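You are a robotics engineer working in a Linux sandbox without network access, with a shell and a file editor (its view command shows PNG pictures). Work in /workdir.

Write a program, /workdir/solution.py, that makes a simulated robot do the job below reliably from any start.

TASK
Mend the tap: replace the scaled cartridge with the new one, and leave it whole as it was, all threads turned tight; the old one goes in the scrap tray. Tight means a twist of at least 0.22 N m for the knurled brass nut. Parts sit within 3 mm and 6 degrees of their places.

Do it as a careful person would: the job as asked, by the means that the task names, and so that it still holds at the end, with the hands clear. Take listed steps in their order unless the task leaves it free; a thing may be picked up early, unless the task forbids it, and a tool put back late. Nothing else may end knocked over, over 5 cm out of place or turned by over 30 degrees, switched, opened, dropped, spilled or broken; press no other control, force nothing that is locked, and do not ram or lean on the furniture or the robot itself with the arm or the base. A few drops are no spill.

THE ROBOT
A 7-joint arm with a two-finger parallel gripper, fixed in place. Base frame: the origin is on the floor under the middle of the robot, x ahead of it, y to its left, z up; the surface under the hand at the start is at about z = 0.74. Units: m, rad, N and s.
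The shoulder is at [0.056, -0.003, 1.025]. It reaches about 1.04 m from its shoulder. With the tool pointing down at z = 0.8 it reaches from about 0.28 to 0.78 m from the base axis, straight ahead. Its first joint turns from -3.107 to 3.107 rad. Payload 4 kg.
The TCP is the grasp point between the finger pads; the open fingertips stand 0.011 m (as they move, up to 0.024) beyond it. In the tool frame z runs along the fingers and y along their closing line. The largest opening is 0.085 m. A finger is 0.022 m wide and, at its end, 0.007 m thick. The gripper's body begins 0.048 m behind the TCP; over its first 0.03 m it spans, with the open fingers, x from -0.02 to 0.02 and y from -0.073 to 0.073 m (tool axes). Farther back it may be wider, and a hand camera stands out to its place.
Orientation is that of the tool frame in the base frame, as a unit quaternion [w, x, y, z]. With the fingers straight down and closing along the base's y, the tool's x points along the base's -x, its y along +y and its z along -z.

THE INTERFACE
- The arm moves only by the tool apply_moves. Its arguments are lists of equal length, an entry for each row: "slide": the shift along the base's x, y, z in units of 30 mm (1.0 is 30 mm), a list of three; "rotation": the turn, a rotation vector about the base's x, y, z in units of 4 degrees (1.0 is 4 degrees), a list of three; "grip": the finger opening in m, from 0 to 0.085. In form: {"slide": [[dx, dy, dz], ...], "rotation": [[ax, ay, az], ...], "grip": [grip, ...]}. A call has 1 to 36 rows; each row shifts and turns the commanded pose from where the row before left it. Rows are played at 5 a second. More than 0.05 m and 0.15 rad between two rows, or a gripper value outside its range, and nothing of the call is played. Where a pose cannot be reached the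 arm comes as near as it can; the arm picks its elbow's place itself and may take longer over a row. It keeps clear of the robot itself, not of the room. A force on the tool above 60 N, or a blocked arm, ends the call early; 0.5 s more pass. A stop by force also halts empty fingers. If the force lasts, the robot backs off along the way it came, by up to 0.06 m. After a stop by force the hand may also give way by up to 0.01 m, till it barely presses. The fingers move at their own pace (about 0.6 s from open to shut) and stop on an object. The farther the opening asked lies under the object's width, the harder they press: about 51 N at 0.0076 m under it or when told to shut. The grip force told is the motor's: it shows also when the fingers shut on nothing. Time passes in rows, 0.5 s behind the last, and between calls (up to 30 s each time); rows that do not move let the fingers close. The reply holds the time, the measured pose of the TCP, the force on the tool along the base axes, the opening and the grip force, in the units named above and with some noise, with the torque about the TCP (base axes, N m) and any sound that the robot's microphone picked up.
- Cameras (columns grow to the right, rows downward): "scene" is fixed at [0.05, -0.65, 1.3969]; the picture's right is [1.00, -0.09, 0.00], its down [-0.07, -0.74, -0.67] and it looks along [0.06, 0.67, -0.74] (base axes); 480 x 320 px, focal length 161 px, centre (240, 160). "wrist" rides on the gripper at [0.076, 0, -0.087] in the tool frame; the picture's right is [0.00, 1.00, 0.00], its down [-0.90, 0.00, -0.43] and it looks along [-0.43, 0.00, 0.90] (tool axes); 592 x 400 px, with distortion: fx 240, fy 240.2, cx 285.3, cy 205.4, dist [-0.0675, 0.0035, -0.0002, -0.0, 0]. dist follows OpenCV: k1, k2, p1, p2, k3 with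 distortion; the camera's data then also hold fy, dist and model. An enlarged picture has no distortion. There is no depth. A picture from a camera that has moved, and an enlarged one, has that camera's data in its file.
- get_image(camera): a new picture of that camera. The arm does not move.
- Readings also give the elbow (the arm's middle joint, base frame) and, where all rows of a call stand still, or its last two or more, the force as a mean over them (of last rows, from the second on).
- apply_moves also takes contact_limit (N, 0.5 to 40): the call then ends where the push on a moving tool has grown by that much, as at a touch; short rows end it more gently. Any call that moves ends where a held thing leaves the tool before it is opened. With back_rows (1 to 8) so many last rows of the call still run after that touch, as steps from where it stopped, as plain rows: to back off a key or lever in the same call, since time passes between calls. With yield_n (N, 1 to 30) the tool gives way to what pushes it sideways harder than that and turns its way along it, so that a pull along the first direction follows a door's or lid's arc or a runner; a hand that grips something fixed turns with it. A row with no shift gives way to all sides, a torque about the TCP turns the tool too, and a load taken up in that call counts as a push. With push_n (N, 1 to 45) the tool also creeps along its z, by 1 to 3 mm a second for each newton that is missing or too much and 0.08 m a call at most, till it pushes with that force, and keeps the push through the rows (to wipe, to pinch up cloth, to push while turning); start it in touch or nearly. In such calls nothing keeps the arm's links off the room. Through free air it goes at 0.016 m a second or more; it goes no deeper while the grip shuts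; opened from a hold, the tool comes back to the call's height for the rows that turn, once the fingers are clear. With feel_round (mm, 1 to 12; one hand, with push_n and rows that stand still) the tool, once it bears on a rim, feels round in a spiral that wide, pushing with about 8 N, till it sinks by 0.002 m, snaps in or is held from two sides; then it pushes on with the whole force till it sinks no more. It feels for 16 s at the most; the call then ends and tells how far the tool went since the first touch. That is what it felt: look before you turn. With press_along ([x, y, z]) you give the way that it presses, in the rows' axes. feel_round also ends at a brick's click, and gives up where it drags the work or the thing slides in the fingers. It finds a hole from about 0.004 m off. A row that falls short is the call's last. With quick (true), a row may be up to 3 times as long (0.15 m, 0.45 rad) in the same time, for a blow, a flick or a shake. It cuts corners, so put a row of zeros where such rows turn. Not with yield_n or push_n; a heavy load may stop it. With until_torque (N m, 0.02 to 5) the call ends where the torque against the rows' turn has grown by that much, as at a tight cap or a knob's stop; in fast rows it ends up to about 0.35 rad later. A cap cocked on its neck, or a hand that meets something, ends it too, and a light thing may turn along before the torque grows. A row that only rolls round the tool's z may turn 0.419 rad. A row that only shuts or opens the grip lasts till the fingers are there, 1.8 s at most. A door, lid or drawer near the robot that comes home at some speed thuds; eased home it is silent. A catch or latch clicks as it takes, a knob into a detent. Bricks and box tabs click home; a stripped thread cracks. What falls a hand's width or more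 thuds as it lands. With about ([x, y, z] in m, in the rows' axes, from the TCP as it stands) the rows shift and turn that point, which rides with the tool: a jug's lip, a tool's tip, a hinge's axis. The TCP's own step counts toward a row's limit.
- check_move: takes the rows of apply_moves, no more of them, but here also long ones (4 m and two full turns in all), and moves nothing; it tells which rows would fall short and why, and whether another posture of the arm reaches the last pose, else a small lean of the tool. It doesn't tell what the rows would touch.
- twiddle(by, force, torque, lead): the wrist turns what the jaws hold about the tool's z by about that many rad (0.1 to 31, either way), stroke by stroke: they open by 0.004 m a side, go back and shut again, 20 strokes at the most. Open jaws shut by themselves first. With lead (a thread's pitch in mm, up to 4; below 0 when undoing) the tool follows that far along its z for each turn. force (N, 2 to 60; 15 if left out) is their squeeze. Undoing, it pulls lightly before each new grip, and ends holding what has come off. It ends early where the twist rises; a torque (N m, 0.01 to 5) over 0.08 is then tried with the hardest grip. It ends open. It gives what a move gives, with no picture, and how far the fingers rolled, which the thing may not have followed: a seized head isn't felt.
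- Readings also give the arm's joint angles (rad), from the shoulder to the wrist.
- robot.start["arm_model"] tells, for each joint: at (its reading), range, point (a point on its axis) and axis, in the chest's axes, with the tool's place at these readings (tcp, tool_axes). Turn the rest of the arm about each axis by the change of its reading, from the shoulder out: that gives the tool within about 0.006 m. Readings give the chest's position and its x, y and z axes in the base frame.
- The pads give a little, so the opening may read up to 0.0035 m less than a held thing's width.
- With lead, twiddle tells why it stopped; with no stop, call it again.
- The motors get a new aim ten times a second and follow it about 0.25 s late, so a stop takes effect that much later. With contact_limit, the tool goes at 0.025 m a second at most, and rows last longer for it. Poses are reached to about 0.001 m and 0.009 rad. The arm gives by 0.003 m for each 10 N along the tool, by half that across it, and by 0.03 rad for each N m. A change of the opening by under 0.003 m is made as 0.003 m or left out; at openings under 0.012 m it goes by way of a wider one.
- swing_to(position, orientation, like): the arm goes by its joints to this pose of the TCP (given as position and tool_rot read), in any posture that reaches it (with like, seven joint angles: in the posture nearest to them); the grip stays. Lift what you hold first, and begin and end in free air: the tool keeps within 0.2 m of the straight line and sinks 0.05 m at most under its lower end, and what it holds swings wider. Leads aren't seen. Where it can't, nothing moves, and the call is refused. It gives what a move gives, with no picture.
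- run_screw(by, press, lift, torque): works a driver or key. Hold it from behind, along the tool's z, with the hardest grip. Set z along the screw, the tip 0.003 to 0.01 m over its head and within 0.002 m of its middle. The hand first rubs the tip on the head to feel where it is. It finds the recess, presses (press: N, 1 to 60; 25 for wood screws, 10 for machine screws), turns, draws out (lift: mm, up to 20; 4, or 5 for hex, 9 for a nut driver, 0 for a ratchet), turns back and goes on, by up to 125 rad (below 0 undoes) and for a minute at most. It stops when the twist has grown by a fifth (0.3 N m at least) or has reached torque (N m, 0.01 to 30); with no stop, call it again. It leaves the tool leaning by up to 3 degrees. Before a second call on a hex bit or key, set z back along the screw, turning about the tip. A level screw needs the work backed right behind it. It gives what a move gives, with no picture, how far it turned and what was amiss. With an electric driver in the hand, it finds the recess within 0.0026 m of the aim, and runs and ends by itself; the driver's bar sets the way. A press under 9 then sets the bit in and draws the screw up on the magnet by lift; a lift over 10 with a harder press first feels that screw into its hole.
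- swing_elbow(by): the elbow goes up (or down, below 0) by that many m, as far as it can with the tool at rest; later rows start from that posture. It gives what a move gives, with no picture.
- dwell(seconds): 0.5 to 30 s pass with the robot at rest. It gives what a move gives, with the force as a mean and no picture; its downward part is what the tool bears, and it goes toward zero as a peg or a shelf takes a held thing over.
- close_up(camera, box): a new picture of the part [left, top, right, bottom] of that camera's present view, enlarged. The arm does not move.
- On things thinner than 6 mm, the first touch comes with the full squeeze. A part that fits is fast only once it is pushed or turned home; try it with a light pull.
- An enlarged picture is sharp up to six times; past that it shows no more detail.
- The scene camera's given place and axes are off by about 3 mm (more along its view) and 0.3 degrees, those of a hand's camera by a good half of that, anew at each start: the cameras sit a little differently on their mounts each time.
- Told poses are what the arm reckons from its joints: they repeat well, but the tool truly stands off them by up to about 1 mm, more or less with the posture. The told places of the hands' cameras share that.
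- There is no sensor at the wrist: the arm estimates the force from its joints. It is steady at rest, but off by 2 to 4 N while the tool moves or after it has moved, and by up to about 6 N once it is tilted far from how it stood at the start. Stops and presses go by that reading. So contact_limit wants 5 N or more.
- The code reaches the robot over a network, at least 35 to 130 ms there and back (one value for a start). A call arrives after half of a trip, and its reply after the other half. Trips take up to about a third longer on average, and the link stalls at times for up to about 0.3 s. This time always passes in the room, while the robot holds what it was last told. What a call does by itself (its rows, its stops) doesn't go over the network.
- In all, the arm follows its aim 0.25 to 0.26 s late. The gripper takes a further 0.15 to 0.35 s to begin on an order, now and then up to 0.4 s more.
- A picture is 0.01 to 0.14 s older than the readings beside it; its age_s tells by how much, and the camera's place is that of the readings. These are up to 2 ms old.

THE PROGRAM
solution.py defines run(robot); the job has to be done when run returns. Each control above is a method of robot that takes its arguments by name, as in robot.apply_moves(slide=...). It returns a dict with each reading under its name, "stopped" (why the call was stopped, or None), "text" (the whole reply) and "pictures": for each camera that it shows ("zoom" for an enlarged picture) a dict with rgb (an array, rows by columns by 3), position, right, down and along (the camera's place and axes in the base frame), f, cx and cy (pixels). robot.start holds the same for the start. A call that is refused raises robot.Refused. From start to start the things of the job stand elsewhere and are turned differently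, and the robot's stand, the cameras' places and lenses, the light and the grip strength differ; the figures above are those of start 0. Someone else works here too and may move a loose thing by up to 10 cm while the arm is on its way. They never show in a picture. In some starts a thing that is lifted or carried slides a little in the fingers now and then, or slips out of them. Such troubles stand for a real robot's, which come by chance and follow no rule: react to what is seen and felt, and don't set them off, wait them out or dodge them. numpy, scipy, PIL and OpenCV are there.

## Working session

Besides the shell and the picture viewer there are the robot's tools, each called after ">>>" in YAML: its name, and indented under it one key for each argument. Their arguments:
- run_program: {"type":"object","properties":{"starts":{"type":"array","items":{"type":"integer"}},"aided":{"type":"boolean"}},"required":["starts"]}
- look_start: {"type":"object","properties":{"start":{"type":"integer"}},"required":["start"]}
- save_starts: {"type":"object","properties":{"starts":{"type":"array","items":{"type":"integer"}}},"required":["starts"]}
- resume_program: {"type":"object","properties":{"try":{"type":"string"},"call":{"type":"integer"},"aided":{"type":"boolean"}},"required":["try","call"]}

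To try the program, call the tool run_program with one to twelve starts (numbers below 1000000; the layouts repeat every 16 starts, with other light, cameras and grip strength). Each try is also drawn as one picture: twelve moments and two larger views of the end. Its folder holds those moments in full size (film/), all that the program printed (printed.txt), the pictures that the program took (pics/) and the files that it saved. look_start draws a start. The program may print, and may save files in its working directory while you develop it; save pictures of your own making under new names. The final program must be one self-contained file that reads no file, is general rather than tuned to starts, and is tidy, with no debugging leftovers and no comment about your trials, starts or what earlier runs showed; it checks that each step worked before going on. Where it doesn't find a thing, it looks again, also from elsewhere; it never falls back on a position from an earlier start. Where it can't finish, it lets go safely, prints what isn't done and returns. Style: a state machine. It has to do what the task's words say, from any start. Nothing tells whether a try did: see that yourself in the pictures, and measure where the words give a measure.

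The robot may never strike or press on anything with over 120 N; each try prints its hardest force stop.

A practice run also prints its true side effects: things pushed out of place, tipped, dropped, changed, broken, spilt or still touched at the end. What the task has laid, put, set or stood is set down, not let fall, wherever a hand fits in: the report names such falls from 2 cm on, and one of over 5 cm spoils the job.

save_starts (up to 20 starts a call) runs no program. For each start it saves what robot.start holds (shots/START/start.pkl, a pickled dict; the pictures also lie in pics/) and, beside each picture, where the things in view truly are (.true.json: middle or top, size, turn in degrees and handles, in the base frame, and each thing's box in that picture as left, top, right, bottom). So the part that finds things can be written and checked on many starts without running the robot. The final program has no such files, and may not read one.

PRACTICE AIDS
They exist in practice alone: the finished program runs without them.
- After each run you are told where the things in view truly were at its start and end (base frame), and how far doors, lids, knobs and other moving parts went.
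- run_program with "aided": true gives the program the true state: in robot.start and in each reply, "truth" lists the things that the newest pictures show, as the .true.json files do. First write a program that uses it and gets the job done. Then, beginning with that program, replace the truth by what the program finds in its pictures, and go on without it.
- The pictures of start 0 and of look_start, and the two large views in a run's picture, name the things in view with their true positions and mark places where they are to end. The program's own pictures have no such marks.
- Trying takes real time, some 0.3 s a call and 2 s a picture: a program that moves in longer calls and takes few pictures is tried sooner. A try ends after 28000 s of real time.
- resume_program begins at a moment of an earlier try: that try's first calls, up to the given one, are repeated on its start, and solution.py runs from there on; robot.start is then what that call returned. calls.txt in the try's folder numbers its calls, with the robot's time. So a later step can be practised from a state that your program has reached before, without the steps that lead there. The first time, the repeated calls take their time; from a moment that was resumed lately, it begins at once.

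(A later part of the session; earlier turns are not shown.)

View /workdir/pics/m.png

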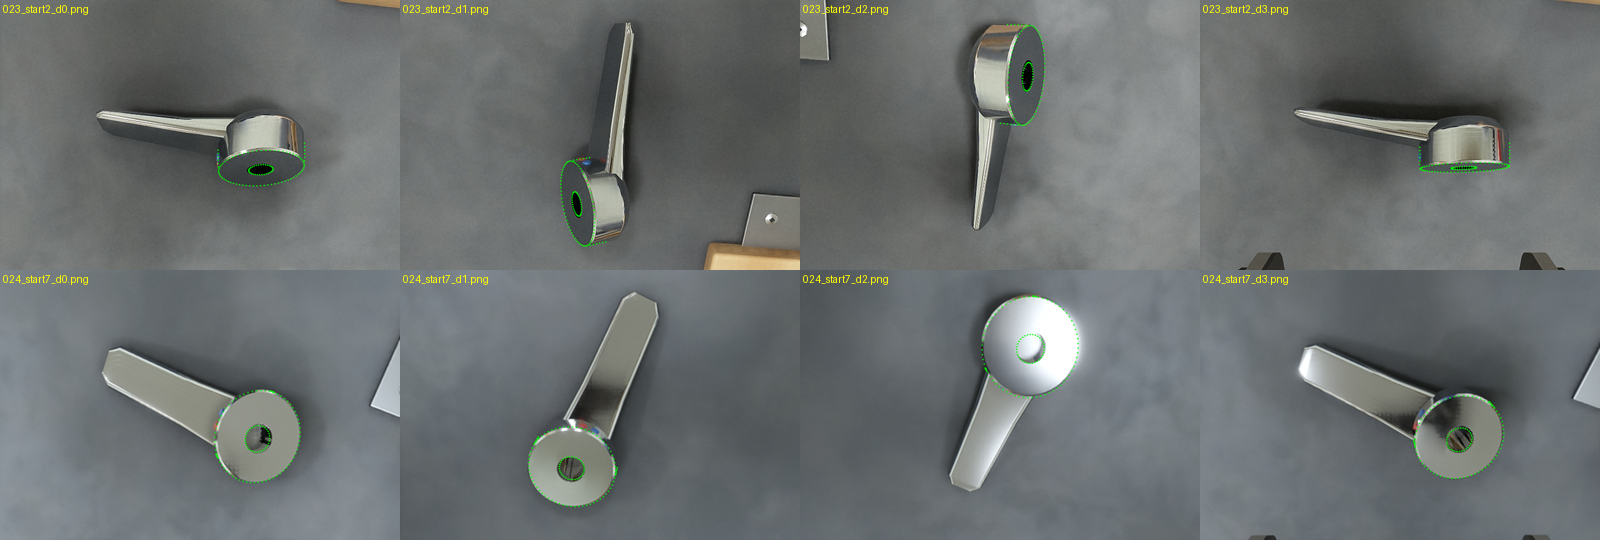

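```bash
cd /workdir && wc -l src/*.py && cat src/a_geom.py src/b_arm.py
```

```text
   86 src/a_geom.py
  144 src/b_arm.py
  134 src/c_parts.py
  243 src/d_vision.py
   63 src/e_find.py
  124 src/f_eyes.py
  494 src/g_job.py
 1288 total
"""Mend a mixer tap: strip it, swap the cartridge, and build it up again.

The hand camera finds each part by fitting an edge model of it, on the bench and again in the
fingers. The job is a state machine (class Job); each state checks its result and names the next.
Units are m, rad and N, except in the part drawings, which are in mm.
"""
import itertools
import math
from dataclasses import dataclass, field, replace

import cv2
import numpy as np
from scipy import ndimage
from scipy.spatial.transform import Rotation

MM = 0.001
DEG = math.pi / 180
BENCH = 0.74            # height of the work surface
WIDE_OPEN = 0.085
UP = np.array([0.0, 0.0, 1.0])


class Trouble(Exception):
    """A step has not worked."""


class Dropped(Trouble):
    """The held part has left the fingers."""


# ---------------------------------------------------------------------------- geometry

def turn(vector):
    return Rotation.from_rotvec(vector).as_matrix()


def heading(yaw):
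    return np.array([math.cos(yaw), math.sin(yaw), 0.0])


def wrap(angle):
    return (angle + math.pi) % (2 * math.pi) - math.pi


def flat(vector):
    """Length of a vector as seen from above."""
    return math.hypot(vector[0], vector[1])


def at_height(point, z):
    return np.array([point[0], point[1], z])


def frame(origin, axes=np.eye(3)):
    pose = np.eye(4)
    pose[:3, :3], pose[:3, 3] = axes, origin
    return pose


def upright(origin, yaw=0.0):
    return frame(origin, turn(UP * yaw))


def carry(pose, points):
    """Points taken from a pose's own frame into the frame that the pose is given in."""
    return np.asarray(points) @ pose[:3, :3].T + pose[:3, 3]


def yaw_of(pose):
    return math.atan2(pose[1, 0], pose[0, 0])


def tilt_of(pose):
    return math.acos(np.clip(pose[2, 2], -1, 1))


def hand_axes(yaw, lean=0.0):
    """Tool axes with a level closing line. The camera faces along yaw; with a positive lean the
    fingers point the other way, and the camera is on top."""
    return turn(UP * yaw) @ turn([0, lean, 0]) @ np.diag([-1.0, 1.0, -1.0])


def fingertip(gap):
    """How far the fingertips stand beyond the TCP; they swing forward as they close."""
    return 0.057 * math.sqrt(1 - (gap / 0.114 - 0.087) ** 2) - 0.0319


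# ---------------------------------------------------------------------------- the arm

class Arm:
    """Moves the hand to poses given as position, yaw and lean, and keeps track of the aim."""

    def __init__(self, robot):
        self.robot = robot
        self.reading = robot.start
        self.opening = WIDE_OPEN
        self.sounds = ""
        self.held = None    # pose of the held part in the tool frame
        model = robot.start["arm_model"]
        joints = np.array(model["point"]) + robot.start["chest position"]
        self.shoulder = at_height(joints[0], joints[1][2])
        self.span = np.linalg.norm(joints[3] - joints[1]) + np.linalg.norm(joints[5] - joints[3])
        self.hand_length = np.linalg.norm(np.subtract(model["tcp"], model["point"][5]))
        self.aim = self.pose

    @property
    def pose(self):
        w, x, y, z = self.reading["tool_rot"]
        return frame(self.reading["position"], Rotation.from_quat([x, y, z, w]).as_matrix())

    @property
    def position(self):
        return np.array(self.reading["position"])

    @property
    def force(self):
        return np.array(self.reading["ft_force"])

    @property
    def gap(self):
        return self.reading["finger_gap"]

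    def angles(self, pose=None):
        """Yaw and lean of a pose near the present one, the yaw unwound as the wrist stands."""
        pose = self.pose if pose is None else pose
        yaw = math.atan2(-pose[0, 1], pose[1, 1])
        lean = math.atan2(-pose[:3, 2] @ heading(yaw), -pose[2, 2])
        wound = self.inward(pose[:3, 3]) + self.reading["joint angles"][6]
        return wound + wrap(yaw - wound), lean

    def inward(self, point):
        """The yaw at which the camera faces the robot, and the wrist is in mid-range."""
        return math.atan2(point[1] - self.shoulder[1], point[0] - self.shoulder[0]) + math.pi

    def radius(self, point):
        return flat(np.asarray(point)[:2] - self.shoulder[:2])

    def reaches(self, point, yaw, lean=0.0, spare=0.008):
        wrist = point - self.hand_length * hand_axes(yaw, lean)[:, 2]
        return (0.32 < np.linalg.norm(wrist - self.shoulder) < self.span - spare
                and self.radius(wrist) > 0.22 and abs(wrap(yaw - self.inward(point))) < 160 * DEG)

    def call(self, control, **arguments):
        """Runs one of the robot's own routines, which leaves the aim where the hand is."""
        self.take(getattr(self.robot, control)(**arguments))
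        self.aim = self.pose
        return self.reading["text"]

    def take(self, reading):
        self.reading = reading
        self.sounds += "".join(s for s in reading["text"].splitlines() if s.startswith("heard"))

    def play(self, poses, **options):
        """Sends the aim through these poses, one a row. Tells whether all rows ran."""
        for first in range(0, len(poses), 36):
            path = [self.aim] + poses[first:first + 36]
            steps = list(zip(path, path[1:]))
            self.take(self.robot.apply_moves(
                slide=[((b[:3, 3] - a[:3, 3]) / 0.03).tolist() for a, b in steps],
                rotation=[(Rotation.from_matrix(b[:3, :3] @ a[:3, :3].T).as_rotvec()
                           / (4 * DEG)).tolist() for a, b in steps],
                grip=[self.opening] * len(steps), **options))
            text = self.reading["text"]
            if not self.reading["stopped"] and "out of reach" not in text:
                self.aim = path[-1]
                continue
            way = path[-1][:3, 3] - path[0][:3, 3]
            if "on the row's line" in text and np.linalg.norm(way) > 0:
                share = (self.position - path[0][:3, 3]) @ way / (way @ way)
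                self.aim = frame(path[0][:3, 3] + share * way, path[0][:3, :3])
            else:
                self.aim = self.pose
            if "left the tool" in text and self.held is not None:
                raise Dropped("the part has slipped out of the fingers")
            return False
        return True

    def shift(self, way, step=0.002, rest=0, **options):
        """Shifts the aim in a straight line, whatever the hand is up against."""
        rows = max(1, math.ceil(np.linalg.norm(way) / step))
        poses = [frame(np.multiply(way, (k + 1) / rows)) @ self.aim for k in range(rows)]
        return self.play(poses + poses[-1:] * rest, **options)

    def move(self, point, yaw=None, lean=None, step=0.03, **options):
        """Moves through free air, and makes sure that the hand has arrived."""
        for _ in range(3):
            start, (yaw0, lean0) = self.aim[:3, 3], self.angles(self.aim)
            yaw = yaw0 if yaw is None else self.inward(point) + wrap(yaw - self.inward(point))
            lean = lean0 if lean is None else lean
            rows = max(1, math.ceil(np.linalg.norm(point - start) / step),
                       math.ceil((abs(yaw - yaw0) + abs(lean - lean0)) / 0.12))
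            ran = self.play([frame(start + s * (point - start),
                                   hand_axes(yaw0 + s * (yaw - yaw0), lean0 + s * (lean - lean0)))
                             for s in np.arange(1, rows + 1) / rows], **options)
            if not ran and "force" in (self.reading["stopped"] or ""):
                raise Trouble("the hand has met something")
            askew = Rotation.from_matrix(self.pose[:3, :3] @ hand_axes(yaw, lean).T).magnitude()
            if np.linalg.norm(self.position - point) < 3 * MM and askew < 1.5 * DEG:
                return
            self.aim = self.pose
        raise Trouble("the hand cannot get to where it has to go")

    def fingers(self, opening):
        self.opening = opening
        self.shift(np.zeros(3), rest=1)

    def touch_down(self, depth):
        """Lowers the hand till it bears on something; tells whether it did."""
        return not self.shift(-UP * depth, contact_limit=6)

    def unload(self):
        """Takes the aim back to where the hand is, so that it neither pushes nor pulls."""
        self.shift(self.position - self.aim[:3, 3], step=0.004)

    def square_up(self):
        """Swings the arm into its plain posture, with the elbow on top and the wrist in mid-range."""
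        yaw = self.inward(self.position)
        x, y, z, w = Rotation.from_matrix(hand_axes(yaw)).as_quat()
        self.call("swing_to", position=self.position.tolist(), orientation=[w, x, y, z],
                  like=[wrap(yaw - math.pi), 0.2, 0, 1.4, 0, 1.5, 0])

    def elbow_is(self, out):
        """With the elbow out to the side the arm pulls hardest; otherwise the elbow is on top."""
        swung = abs(self.reading["joint angles"][2])
        return swung > 1.1 if out else swung < 0.45

    def swing_elbow(self, out):
        for _ in range(8):
            if not self.elbow_is(out):
                self.call("swing_elbow", by=-0.035 if out else 0.3)
```

```bash
cd /workdir && cat src/c_parts.py src/d_vision.py
```

```text
# ---------------------------------------------------------------------------- the parts

@dataclass(eq=False)
class Part:
    """A part as drawn (mm, z up from its foot, x to its key or handle), and where it is now."""
    name: str
    colour: str
    profile: list       # (z, inner radius, outer radius) of its turned body
    circles: list       # (radius, z) of its round edges
    face: tuple         # (radius, z) of a circle on its top that has its colour
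    width: float        # between the pads
    hold: float         # height of the fingertips as they hold it
    seat: float         # height of its foot over the bench when it is fitted
    lines: list = field(default_factory=list)    # straight edges, by their ends
    barrels: list = field(default_factory=list)  # (radius, z from, z to) of plain round walls
    handle: float = 0.0                          # how far a handle stands out along x
    keyed: bool = False                          # it has a key and is held by its square stem
    crown: float = 0.0                           # opening at which the fingertips bear on its top
    entry: float = 0.0                           # how far over its seat it rests till driven home
    tight: bool = False                          # it takes a strong pull to get it off
    place: str = "tap"                           # tap, hand, bench or tray
    pose: np.ndarray = None

    @property
    def height(self):
        return self.profile[-1][0] * MM

    @property
    def radius(self):
        return max(outer for _, _, outer in self.profile) * MM

    @property
    def footprint(self):
        """Its outline from above, as discs (x, radius)."""
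        return [(0, self.radius)] + [(x, 0.014) for x in np.arange(0.04, self.handle, 0.02)]

    def contains(self, points):
        z, inner, outer = np.array(self.profile, float).T * MM
        r, h = np.hypot(points[..., 0], points[..., 1]), points[..., 2]
        skin = 0.3 * MM
        return ((h > skin) & (h < z[-1] - skin) & (r > np.interp(h, z, inner) + skin)
                & (r < np.minimum(np.interp(h, z, outer), np.interp(h + skin, z, outer)) - skin))

    def edges(self, eye):
        """Points and tangents of the edges that show from a place in the part's own frame."""
        pieces = [circle(*c) for c in self.circles] + [segment(*ends) for ends in self.lines]
        for r, z0, z1 in self.barrels:
            if flat(eye) > 1.5 * r * MM:
                for side in (-1, 1):
                    rim = r * heading(math.atan2(eye[1], eye[0])
                                      + side * math.acos(r * MM / flat(eye)))
                    pieces.append(segment(at_height(rim, z0), at_height(rim, z1)))
        points, tangents = (np.vstack(column) for column in zip(*pieces))
        shown = ~self.contains(sight_lines(points, eye)).any(axis=1)
        return points[shown], tangents[shown]


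def circle(r, z):
    a = np.linspace(0, 2 * math.pi, int(20 + 2 * r), endpoint=False)
    return (np.c_[r * np.cos(a), r * np.sin(a), np.full_like(a, z)] * MM,
            np.c_[-np.sin(a), np.cos(a), 0 * a])


def segment(a, b):
    a, b = np.array(a, float), np.array(b, float)
    length = np.linalg.norm(b - a)
    count = int(3 + length / 4)
    share = (np.arange(count)[:, None] + 0.7) / (count + 0.4)
    return (a + share * (b - a)) * MM, np.tile((b - a) / length, (count, 1))


def mirrored(lines):
    return lines + [tuple((x, -y, z) for x, y, z in ends) for ends in lines]


def sight_lines(points, eye):
    """Samples along the way from each point to the eye."""
    way = eye - points
    way /= np.linalg.norm(way, axis=1, keepdims=True)
    return points[:, None] + way[:, None] * np.geomspace(1, 90, 36)[:, None] * MM


KEY_TOP = 34.5


def cartridge(name, colour, place):
    return Part(name, colour, face=(15, 35.7), width=9, hold=58, seat=68, keyed=True,
                entry=26, tight=True, place=place,
                profile=[(0, -1, 17.5), (35.6, -1, 17.5), (35.7, -1, 12.3), (49.5, -1, 12.3),
                         (49.6, -1, 9), (55.8, -1, 9), (55.9, -1, 5.5), (78, -1, 5.5)],
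                circles=[(17.4, 0.3), (17.4, 35.4), (12.2, 49.3), (9, 49.8)],
                barrels=[(17.5, 6, 34)],
                lines=mirrored([((18, 3, KEY_TOP), (20.8, 3, KEY_TOP)),
                                ((20.8, 3, 29), (20.8, 3, KEY_TOP))]))


def tap_parts():
    """The parts in the order in which they come off, and the new cartridge."""
    lever = Part("lever", "chrome", face=(10, 22), width=46.6, hold=1.5, seat=130, handle=90 * MM,
                 entry=3, tight=True,
                 profile=[(0, -1, 23.5), (14, -1, 23.5), (21.8, -1, 17.8)],
                 circles=[(17.8, 21.8), (23.5, 0)], barrels=[(23.5, 1, 13)],
                 lines=mirrored([((22, 12.9, 18.5), (40, 11.6, 21)),
                                 ((42, 11.5, 21.5), (83, 10.3, 30))]))
    dome = Part("dome", "chrome", face=(19, 37), width=54, hold=3.5, seat=88,
                crown=31, entry=2, tight=True,
                profile=[(0, 25, 27), (21, 25, 27), (30, 22, 24.5), (38.3, 16, 17.5)],
                circles=[(16, 38.3), (27, 0)], barrels=[(27, 1, 20)])
    ring = Part("limit ring", "red", face=(11.7, 9), width=28, hold=1.5, seat=118, crown=20,
                profile=[(0, 9.5, 14), (9, 9.5, 14)],
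                circles=[(9.5, 9), (13.9, 9), (9.5, 0), (14, 0)])
    nut = Part("nut", "brass", face=(16, 18), width=48.6, hold=2, seat=92.3,
               crown=28, entry=5.5,
               profile=[(0, 21.5, 24.5), (12, 21.5, 24.5), (12.1, 13.2, 24.5), (14.3, 13.2, 24.5),
                        (14.4, 13.2, 19), (18, 13.2, 19)],
               circles=[(13.2, 18), (19, 18), (24.5, 14.3), (24.6, 0)])
    return (lever, dome, ring, nut, cartridge("old cartridge", "scale", "tap"),
            cartridge("new cartridge", "blue", "bench"))


BLOCK_TOP = 15.5
BLOCK = Part("block", "wood", face=(40, BLOCK_TOP), width=0, hold=0, seat=0, circles=[],
             profile=[(0, -1, 0), (14, -1, 0), (15, -1, 29), (163, -1, 29)],
             lines=mirrored([((-49.9, 74.7, BLOCK_TOP), (49.9, 74.7, BLOCK_TOP)),
                             ((-29.6, 109.6, 3), (29.6, 109.6, 3))]
                            + [((s * 49.9, 30, BLOCK_TOP), (s * 49.9, 74.7, BLOCK_TOP))
                               for s in (-1, 1)]
                            + [((s * 29.6, 83, 3), (s * 29.6, 109.6, 3)) for s in (-1, 1)]))
SPOUT_LENGTH, SPOUT_TOP = 0.115, 0.085
NECK_TOP = 0.10
TRAY_SIZE, TRAY_FLOOR, TRAY_RIM = np.array([0.132, 0.102]), 0.004, 0.03
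THREAD_PITCH = 1.5


# ---------------------------------------------------------------------------- seeing

def nudged(delta, about):
    """The motion by a shift and a rotation vector that are given in the frame `about`."""
    return about @ frame(delta[:3], turn(delta[3:])) @ np.linalg.inv(about)


def colour_mask(rgb, colour):
    r, g, b = np.moveaxis(np.asarray(rgb, np.float32) + 1, -1, 0)
    high, low = np.maximum(np.maximum(r, g), b), np.minimum(np.minimum(r, g), b)
    return {
        "blue": lambda: (r < 0.58 * b) & (g < 0.85 * b) & (b > 30),
        "red": lambda: (np.maximum(g, b) < 0.55 * r) & (r > 45),
        "wood": lambda: (g > 0.6 * r) & (g < 0.9 * r) & (b > 0.28 * r) & (b < 0.7 * r) & (r > 85),
        "brass": lambda: (g > 0.55 * r) & (g < 1.03 * r) & (b < 0.8 * g) & (r > 35),
        "scale": lambda: (g > 0.8 * r) & (b > 0.55 * r) & (b < 0.88 * r) & (r > 60),
        "chrome": lambda: low > 0.6 * high,
        "grey": lambda: (low > 0.72 * high) & (high > 28),
    }[colour]()


class View:
    """A picture with its camera; for the hand camera also the hand's pose and opening."""

    def __init__(self, picture, tool=None, gap=None, mount=np.zeros(6)):
        self.picture, self.tool, self.gap = picture, tool, gap
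        axes = np.array([picture["right"], picture["down"], picture["along"]]).T
        self.told = frame(picture["position"], Rotation.from_matrix(axes).as_matrix())
        self.rgb = picture["rgb"].astype(np.float32)
        self.remount(mount)

    def remount(self, mount):
        """Corrects the camera's told place by a shift and a turn in its own axes."""
        self.camera = self.told @ frame(mount[:3], turn(mount[3:]))
        self.eye = self.camera[:3, 3]

    def project(self, points):
        local = (points - self.eye) @ self.camera[:3, :3]
        depth = np.maximum(local[..., 2], 0.01)
        x, y = local[..., 0] / depth, local[..., 1] / depth
        p = self.picture
        if p.get("dist") is not None:
            k1, k2, p1, p2, k3 = p["dist"]
            r2 = np.minimum(x * x + y * y, 3.0)
            gain = 1 + r2 * (k1 + r2 * (k2 + r2 * k3))
            x, y = (x * gain + 2 * p1 * x * y + p2 * (r2 + 2 * x * x),
                    y * gain + 2 * p2 * x * y + p1 * (r2 + 2 * y * y))
        return np.stack([p["cx"] + p["f"] * x, p["cy"] + p.get("fy", p["f"]) * y], -1) - 0.5

    def scale(self, point):
        """Pixels to a mm at that point."""
        return self.picture["f"] * MM / ((point - self.eye) @ self.camera[:3, 2])

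    def frames(self, pixels):
        rows, columns = self.rgb.shape[:2]
        return ((pixels > 1) & (pixels < [columns - 2, rows - 2])).all(axis=-1)

    def hand_hides(self, points):
        if self.tool is None:
            return np.zeros(len(points), bool)
        to_tool = np.linalg.inv(self.tool)
        eye, local = carry(to_tool, self.eye), carry(to_tool, points)
        hidden = np.zeros(len(points), bool)
        tip, half = fingertip(self.gap), self.gap / 2 + 0.3 * MM
        for low, high in (((-0.0115, half, -0.05), (0.0115, half + 0.009, tip + 0.5 * MM)),
                          ((-0.018, half + 0.002, -0.05), (0.018, half + 0.022, tip - 0.022)),
                          ((-0.02, half + 0.002, -0.08), (0.02, 0.075, tip - 0.04)),
                          ((-0.038, 0, -0.15), (0.021, 0.045, -0.046))):
            for side in ((1, 1, 1), (1, -1, 1)):
                way = (local - eye) * side + 1e-9
                a, b = (low - eye * side) / way, (high - eye * side) / way
                enter, leave = np.minimum(a, b).max(axis=1), np.maximum(a, b).min(axis=1)
                hidden |= (enter < leave) & (enter < 1) & (leave > 0)
        return hidden

    def shows(self, points):
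        return self.frames(self.project(points)) & ~self.hand_hides(points)

    def colours(self, points):
        return sample(self.rgb, self.project(points))

    def outline(self, part, pose):
        """The part's edge points and tangents (in its own frame) that this view shows."""
        points, tangents = part.edges(carry(np.linalg.inv(pose), self.eye))
        shown = self.shows(carry(pose, points))
        return points[shown], tangents[shown]

    def normals(self, points, tangents):
        pixels = self.project(points)
        along = self.project(points + tangents * 0.2 * MM) - pixels
        along /= np.linalg.norm(along, axis=-1, keepdims=True) + 1e-9
        return pixels, along[..., ::-1] * [-1, 1]

    def score(self, outline, poses, blur):
        """For each pose, how well the outline lies on edges of the picture (0 to 1).
        blur is in mm at the part."""
        points, tangents = outline
        if len(points) < 8:
            return np.zeros(len(poses))
        sigma = max(0.8, blur * self.scale(poses[0][:3, 3]))
        soft = cv2.GaussianBlur(self.rgb, (0, 0), sigma)
        gx, gy = (cv2.Sobel(soft, -1, *order) * sigma / 8 for order in ((1, 0), (0, 1)))
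        tensor = np.stack([(gx * gx).mean(-1), (gx * gy).mean(-1), (gy * gy).mean(-1)], -1)
        scores = []
        for batch in np.array_split(poses, 1 + len(poses) // 1500):
            axes = batch[:, :3, :3].transpose(0, 2, 1)
            pixels, n = self.normals(points @ axes + batch[:, None, :3, 3], tangents @ axes)
            xx, xy, yy = np.moveaxis(sample(tensor, pixels), -1, 0)
            across = xx * n[..., 0] ** 2 + 2 * xy * n[..., 0] * n[..., 1] + yy * n[..., 1] ** 2
            edge = np.sqrt(np.abs(across)) - 1.5 * np.sqrt(np.abs(xx + yy - across))
            edge = np.maximum(edge, 0) * self.frames(pixels)
            scores.append((edge / (edge + 5)).mean(axis=1))
        return np.concatenate(scores)

    def nearest_edges(self, points, tangents, window):
        """The edge next to each outline point, looked for `window` mm across the outline."""
        pixels, normal = self.normals(points, tangents)
        window = max(1.5, window * self.scale(points.mean(axis=0)))
        offsets = np.arange(-window - 1.5, window + 1.51, 0.25)
        line = pixels[:, None] + offsets[:, None] * normal[:, None]
        along = (normal[:, ::-1] * [1, -1])[:, None]
        soft = cv2.GaussianBlur(self.rgb, (0, 0), 0.8)
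        profile = sum(sample(soft, line + k * along) for k in (-3, -1.5, 0, 1.5, 3)) / 5
        slope = np.linalg.norm(profile[:, 8:] - profile[:, :-8], axis=-1)
        offsets = offsets[4:-4]
        peaks = slope == ndimage.maximum_filter1d(slope, 7, axis=1)
        peaks[:, [0, -1]] = False
        weight = peaks * np.sqrt(slope) * np.exp(-(offsets / window) ** 2)
        best = weight.argmax(axis=1)
        strength = (slope * peaks)[np.arange(len(best)), best]
        trust = np.clip((strength - 5) / 15, 0, 1)
        return pixels + normal * offsets[best][:, None], normal, trust


def sample(image, pixels):
    """The image's values at pixels given in an array of any shape."""
    listed = np.asarray(pixels, np.float32).reshape(-1, 2)
    grid = np.pad(listed, ((0, -len(listed) % 1024), (0, 0))).reshape(-1, 1024, 2)
    values = cv2.remap(image, grid, None, cv2.INTER_LINEAR, borderMode=cv2.BORDER_REPLICATE)
    return values.reshape(-1, 3)[:len(listed)].reshape(*pixels.shape[:-1], 3)


def fit_edges(views, part, place, freedom, windows=(1.2, 0.8, 0.5, 0.4, 0.4)):
    """Pulls a part's outline onto the edges in the views. place(parameters) gives the part's pose;
    freedom tells how far each parameter is likely to be from zero. Gives the parameters and the
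    share of the outline that ends up on an edge."""
    x, share = np.zeros(len(freedom)), 0.0
    for window in windows:
        pose = place(x * freedom)
        seen = []
        for view in views:
            points, tangents = view.outline(part, pose)
            if len(points) >= 8:
                found = view.nearest_edges(carry(pose, points), tangents @ pose[:3, :3].T, window)
                seen.append((view, points, *found, view.scale(pose[:3, 3])))
        if not seen:
            return x * freedom, 0.0

        def misses(y):
            moved = place(y * freedom)
            return np.concatenate([((view.project(carry(moved, points)) - edge) * normal).sum(1)
                                   / scale for view, points, edge, normal, _, scale in seen])

        trust = np.concatenate([entry[4] for entry in seen])
        for _ in range(3):
            miss = misses(x)
            slopes = np.stack([(misses(x + 1e-3 * e) - miss) / 1e-3 for e in np.eye(len(x))], 1)
            weight = trust / (1 + (miss / (0.4 * window)) ** 2) / 0.4 ** 2
            x = x - np.linalg.solve(slopes.T @ (slopes * weight[:, None]) + np.eye(len(x)),
                                    slopes.T @ (weight * miss) + x)
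        share = float(np.mean((np.abs(misses(x)) < 0.75 * window) & (trust > 0.15)))
    place(x * freedom)
    return x * freedom, share


def refine(views, part, pose, freedom, about=None, **options):
    """Fits a pose that is already nearly right; freedom is in mm and degrees in the frame about."""
    about = frame(pose[:3, 3]) if about is None else about
    delta, share = fit_edges(views, part, lambda d: nudged(d, about) @ pose,
                             np.multiply(freedom, [MM] * 3 + [DEG] * 3), **options)
    return nudged(delta, about) @ pose, share


def pose_grid(pose, about, *ranges):
    """All poses from shifts (mm) and turns (degrees) in the frame about; a range is (most, step)."""
    axes = [np.arange(-(most // step), most // step + 1) * step for most, step in ranges]
    deltas = np.stack(np.meshgrid(*axes, indexing="ij"), -1).reshape(-1, 6)
    motions = np.tile(np.eye(4), (len(deltas), 1, 1))
    motions[:, :3, :3], motions[:, :3, 3] = turn(deltas[:, 3:] * DEG), deltas[:, :3] * MM
    return about @ motions @ np.linalg.inv(about) @ pose


def best_poses(poses, scores, count, apart=2.5 * MM):
    """The best poses that lie apart from each other."""
    scores, chosen = scores.copy(), []
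    while len(chosen) < count and scores.max() > 0:
        chosen.append(poses[scores.argmax()])
        scores[np.linalg.norm(poses[:, :3, 3] - chosen[-1][:3, 3], axis=1) < apart] = 0
    return chosen


FIXED = (0, 1)


class Plan:
    """A view redrawn from above, on a level square of the given height."""
    CELL = 0.002

    def __init__(self, view, centre, half, z):
        self.corner = at_height(centre, z) - [half, half, 0]
        count = int(2 * half / self.CELL)
        self.points = self.point(np.stack(np.meshgrid(np.arange(count), np.arange(count)), -1))
        self.rgb = view.colours(self.points)
        self.seen = view.shows(self.points.reshape(-1, 3)).reshape(count, count)
        grey = self.seen & colour_mask(self.rgb, "grey")
        light = cv2.GaussianBlur(self.rgb.mean(axis=-1), (0, 0), 0.8)
        self.light = light / (np.median(light[grey]) if grey.any() else 1)
        self.bench = grey & (self.light > 0.45) & (self.light < 1.75)
        self.busy = ndimage.morphological_gradient(self.light, 3) > 0.3

    def point(self, cell):
        cell = np.asarray(cell, float)
        return self.corner + np.concatenate([cell, 0 * cell[..., :1]], -1) * self.CELL

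    def blobs(self, mask, smallest, largest, bridge=0.006):
        """Patches of the mask with the bench round them, as (middle, sides, yaw of the long side)."""
        size = 2 * int(bridge / self.CELL / 2) + 1
        disc = cv2.getStructuringElement(cv2.MORPH_ELLIPSE, (size, size))
        mask = cv2.morphologyEx((mask & self.seen).astype(np.uint8), cv2.MORPH_CLOSE, disc)
        found = []
        for contour in cv2.findContours(mask, cv2.RETR_EXTERNAL, cv2.CHAIN_APPROX_NONE)[0]:
            middle, sides, angle = cv2.minAreaRect(contour)
            sides = (np.array(sides) + 1) * self.CELL
            if sides.min() < smallest or sides.max() > largest:
                continue
            body = cv2.fillConvexPoly(np.zeros_like(mask), cv2.convexHull(contour), 1)
            near, far = (cv2.dilate(body, np.ones((n, n), np.uint8)) > 0 for n in (7, 19))
            if (self.bench & far & ~near).sum() > 0.3 * (far & ~near).sum():
                found.append((self.point(middle), np.sort(sides)[::-1],
                              (angle + 90 * (sides[1] > sides[0])) * DEG))
        return sorted(found, key=lambda blob: -blob[1].prod())
```

```bash
cd /workdir && cat src/e_find.py src/f_eyes.py
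```

```text
def find_standing(view, part, near, spread):
    """Looks for a part that stands upright within `spread` mm of a pose. Gives its pose and the
    share of its outline that the picture bears out."""
    body = replace(part, lines=[])
    poses = pose_grid(near, frame(near[:3, 3]), (spread, 1), (spread, 1), *[FIXED] * 4)
    fits = [(near, 0.0)]
    for pose in best_poses(poses, view.score(view.outline(body, near), poses, 0.7), 4):
        pose, share = refine([view], body, pose, [2, 2, 0.3, 0.01, 0.01, 0.01])
        if part.lines:
            pose, share = refine([view], part, find_yaw(view, part, pose),
                                 [1, 1, 0.3, 0.01, 0.01, 3], windows=(0.8, 0.5, 0.4, 0.4))
        fits.append((pose, share * looks_right(view, part, pose)))
    return max(fits, key=lambda fit: fit[1])


def find_yaw(view, part, pose):
    """Turns a pose about its axis till the handle or the key lies where the picture shows it."""
    poses = pose_grid(pose, pose, *[FIXED] * 5, (180, 1))
    if part.keyed:
        key = np.array([[19.2, y, KEY_TOP] for y in (-3, -1.5, 0, 1.5, 3)]) * MM
        points = np.array([carry(p, key) for p in poses])
        scores = view.colours(points)[..., 0].mean(axis=1)
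        eye = carry(np.linalg.inv(pose), view.eye)
        middles = carry(np.linalg.inv(pose), points[:, 2])
        scores[part.contains(sight_lines(middles, eye)).any(axis=1)] = 0
    else:
        scores = view.score([np.vstack(column) for column in
                             zip(*(segment(*ends) for ends in part.lines))], poses, 0.7)
    return poses[ndimage.gaussian_filter1d(scores, 1.5, mode="wrap").argmax()]


def looks_right(view, part, pose):
    """Whether the part's face has the part's colour."""
    points = circle(*part.face)[0]
    points = points[~part.contains(sight_lines(points, carry(np.linalg.inv(pose), view.eye))).any(1)]
    points = carry(pose, points)
    points = points[view.shows(points)]
    return len(points) > 4 and colour_mask(view.colours(points), part.colour).mean() > 0.3


def find_held(view, part, near, slack):
    """Looks for a part between the pads, where it can slide and swing but not move sideways.
    slack is how far it may be from a pose, in mm and in degrees."""
    pads = view.tool @ frame([0, 0, fingertip(view.gap) - 0.01])
    slide, swing = slack
    poses = pose_grid(near, pads, (slide, 1), FIXED, (slide, 1), FIXED, (swing, 2), FIXED)
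    scores = view.score(view.outline(part, near), poses, 0.6)
    spin = 2 * bool(part.lines) + 0.01
    options = dict(about=pads, windows=(0.8, 0.6, 0.4, 0.3, 0.3))
    unmoved = refine([view], part, near, [0.7, 0.7, 0.5, 0.1, 0.2, spin], **options)
    moved = max((refine([view], part, pose, [1.5, 0.7, 1.5, 0.3, 2, spin], **options)
                 for pose in [near] + best_poses(poses, scores, 4, 1.5 * MM)), key=lambda fit: fit[1])
    return moved if moved[1] > unmoved[1] + 0.08 else unmoved


def find_block(view, middle, yaw):
    """Fits the tap's block to a patch of wood with this middle and this long side."""
    near = upright(at_height(middle, BENCH), yaw + math.pi / 2)
    poses = pose_grid(near, near, (20, 2), (20, 2), FIXED, FIXED, FIXED, (12, 2))
    pose = poses[view.score(view.outline(BLOCK, near), poses, 1.5).argmax()]
    return refine([view], BLOCK, pose, [3, 3, 3, 0.01, 0.01, 2], windows=(3, 2, 1.5, 1.2))


class Eyes:
    """Takes the pictures, and knows how the hand camera really sits on its mount."""

    def __init__(self, robot, arm):
        self.robot, self.arm = robot, arm
        self.mount = np.zeros(6)
        self.first = View(robot.start["pictures"]["wrist"], arm.pose, arm.gap)
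        self.offset = flat(carry(np.linalg.inv(arm.pose), self.first.eye))

    def view(self, picture):
        return View(picture, self.arm.pose, self.arm.gap, self.mount)

    def scene(self):
        return View(self.robot.get_image(camera="scene")["pictures"]["scene"])

    def wide(self):
        return self.view(self.robot.get_image(camera="wrist")["pictures"]["wrist"])

    def close(self, point, half):
        """An enlarged view that reaches about `half` to either side of a point."""
        point = carry(self.first.tool @ np.linalg.inv(self.arm.pose), point)
        size = np.array(self.first.rgb.shape[1::-1], float)
        box = size * np.clip(2 * half / MM * self.first.scale(point) / size[1], 1 / 6, 1)
        corner = np.clip(self.first.project(point) - box / 2, 0, size - box)
        reply = self.robot.close_up(camera="wrist", box=[int(b) for b in (*corner, *(corner + box))])
        return self.view(reply["pictures"]["zoom"])

    def calibrate(self, views, pose):
        """Fits the tap's block and the camera's mount together, from views at several yaws."""
        def place(x):
            for view in views:
                view.remount(x[3:])
            return upright(pose[:3, 3] + [x[0], x[1], 0], yaw_of(pose) + x[2])

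        freedom = np.array([10 * MM, 10 * MM, 5 * DEG] + [3 * MM] * 3 + [0.2 * DEG] * 3)
        x, share = fit_edges(views, BLOCK, place, freedom, windows=(7, 5, 3, 2, 1, 0.6, 0.6))
        self.mount = x[3:]
        return place(x), share

    def blobs(self, view, colour, z, smallest, largest, bridge=0.01):
        """Patches of a colour on the bench within the arm's reach, the largest first."""
        plan = Plan(view, self.arm.shoulder, 0.9, BENCH + z)
        if colour == "chrome":
            mask = plan.busy | ~plan.bench
        else:
            mask = colour_mask(plan.rgb, colour)
        if colour != "red":
            mask &= ~ndimage.binary_dilation(colour_mask(plan.rgb, "red"), iterations=3)
        return [blob for blob in plan.blobs(mask, smallest, largest, bridge)
                if 0.2 < self.arm.radius(blob[0]) < 0.9]


# ---------------------------------------------------------------------------- the bench

def hand_spheres(gap):
    """The hand as spheres (x, y, z, radius) in the tool frame."""
    side = [(0, gap / 2 + 0.004, fingertip(gap) - 0.01, 0.012), (0, gap / 2 + 0.01, -0.015, 0.018),
            (0, 0.02 + 0.4 * gap, -0.055, 0.024), (0.08, 0.02, -0.105, 0.03)]
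    return np.array(side + [(x, -y, z, r) for x, y, z, r in side]
                    + [(0, 0, z, 0.046) for z in (-0.1, -0.15, -0.2)])


class Bench:
    """What stands where, and where there is room."""

    def __init__(self, parts):
        self.parts = parts
        self.tap = None
        self.tray = None
        self.plan = None
        self.bare = None

    def seat(self, part):
        """The pose of a part that is fitted; a key lies opposite the spout."""
        return upright(self.tap[:3, 3] + UP * part.seat * MM, yaw_of(self.tap) + math.pi * part.keyed)

    def tap_top(self):
        return max([NECK_TOP] + [p.seat * MM + p.height for p in self.parts if p.place == "tap"])

    def chart(self, view):
        """Adds the bare bench that a view shows to the map."""
        self.plan = Plan(view, self.tap[:3, 3], 0.55, BENCH)
        self.bare = self.plan.bench if self.bare is None else self.bare | self.plan.bench

    def posts(self, but):
        """All that stands on the bench but one part, as posts (x, y, radius, height)."""
        posts = [(self.tap[:3, 3], 0.028, self.tap_top())]
        posts += [(carry(self.tap, [x, 0, 0]), 0.016, SPOUT_TOP)
                  for x in np.linspace(0.04, SPOUT_LENGTH - 0.012, 4)]
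        posts += [(carry(self.tap, [x, y, 0]), 0.03, BLOCK_TOP * MM)
                  for x in (-0.025, 0.025) for y in (-0.05, 0, 0.05)]
        if self.tray is not None:
            posts += [(carry(self.tray, [x, y, 0]), 0.032, TRAY_RIM)
                      for x in (-0.04, 0, 0.04) for y in (-0.025, 0.025)]
        for part in self.parts:
            if part is not but and part.place in ("bench", "tray") and part.pose is not None:
                posts += [(carry(part.pose, [x, 0, 0]), r, part.height) for x, r in part.footprint]
        return np.array([(point[0], point[1], r, height) for point, r, height in posts])

    def clearance(self, part, pose, hand, gap):
        """The room round a part at this pose and round the hand that comes down on it."""
        spheres = hand_spheres(gap)
        bodies = np.c_[carry(hand, spheres[:, :3]), spheres[:, 3]]
        if pose is not None:
            bodies = np.vstack([bodies] + [(*carry(pose, [x, 0, r]), r) for x, r in part.footprint])
        posts = self.posts(part)
        apart = np.linalg.norm(bodies[:, None, :2] - posts[:, :2], axis=-1) - posts[:, 2]
        over = bodies[:, None, 2] - BENCH - posts[:, 3]
        return (np.hypot(np.maximum(apart, 0), np.maximum(over, 0)) - bodies[:, None, 3]).min()

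    def spots(self, arm):
        """Bare places with the room round each; roomy ones near the tap and the robot come first."""
        room = ndimage.distance_transform_edt(ndimage.median_filter(self.bare, 3)) * Plan.CELL
        points, room = self.plan.points[::8, ::8].reshape(-1, 3), room[::8, ::8].ravel()
        radii = np.linalg.norm(points[:, :2] - arm.shoulder[:2], axis=1)
        cost = (np.linalg.norm(points - self.tap[:3, 3], axis=1) + 3 * np.maximum(0.09 - room, 0)
                + 2 * np.maximum(np.abs(radii - 0.52) - 0.08, 0))
        usable = (room > 0.05) & (radii < 0.7)
        return points[usable][np.argsort(cost[usable])]

    def strike_off(self, spot):
        self.bare &= np.linalg.norm(self.plan.points - spot, axis=-1) > 0.03
```

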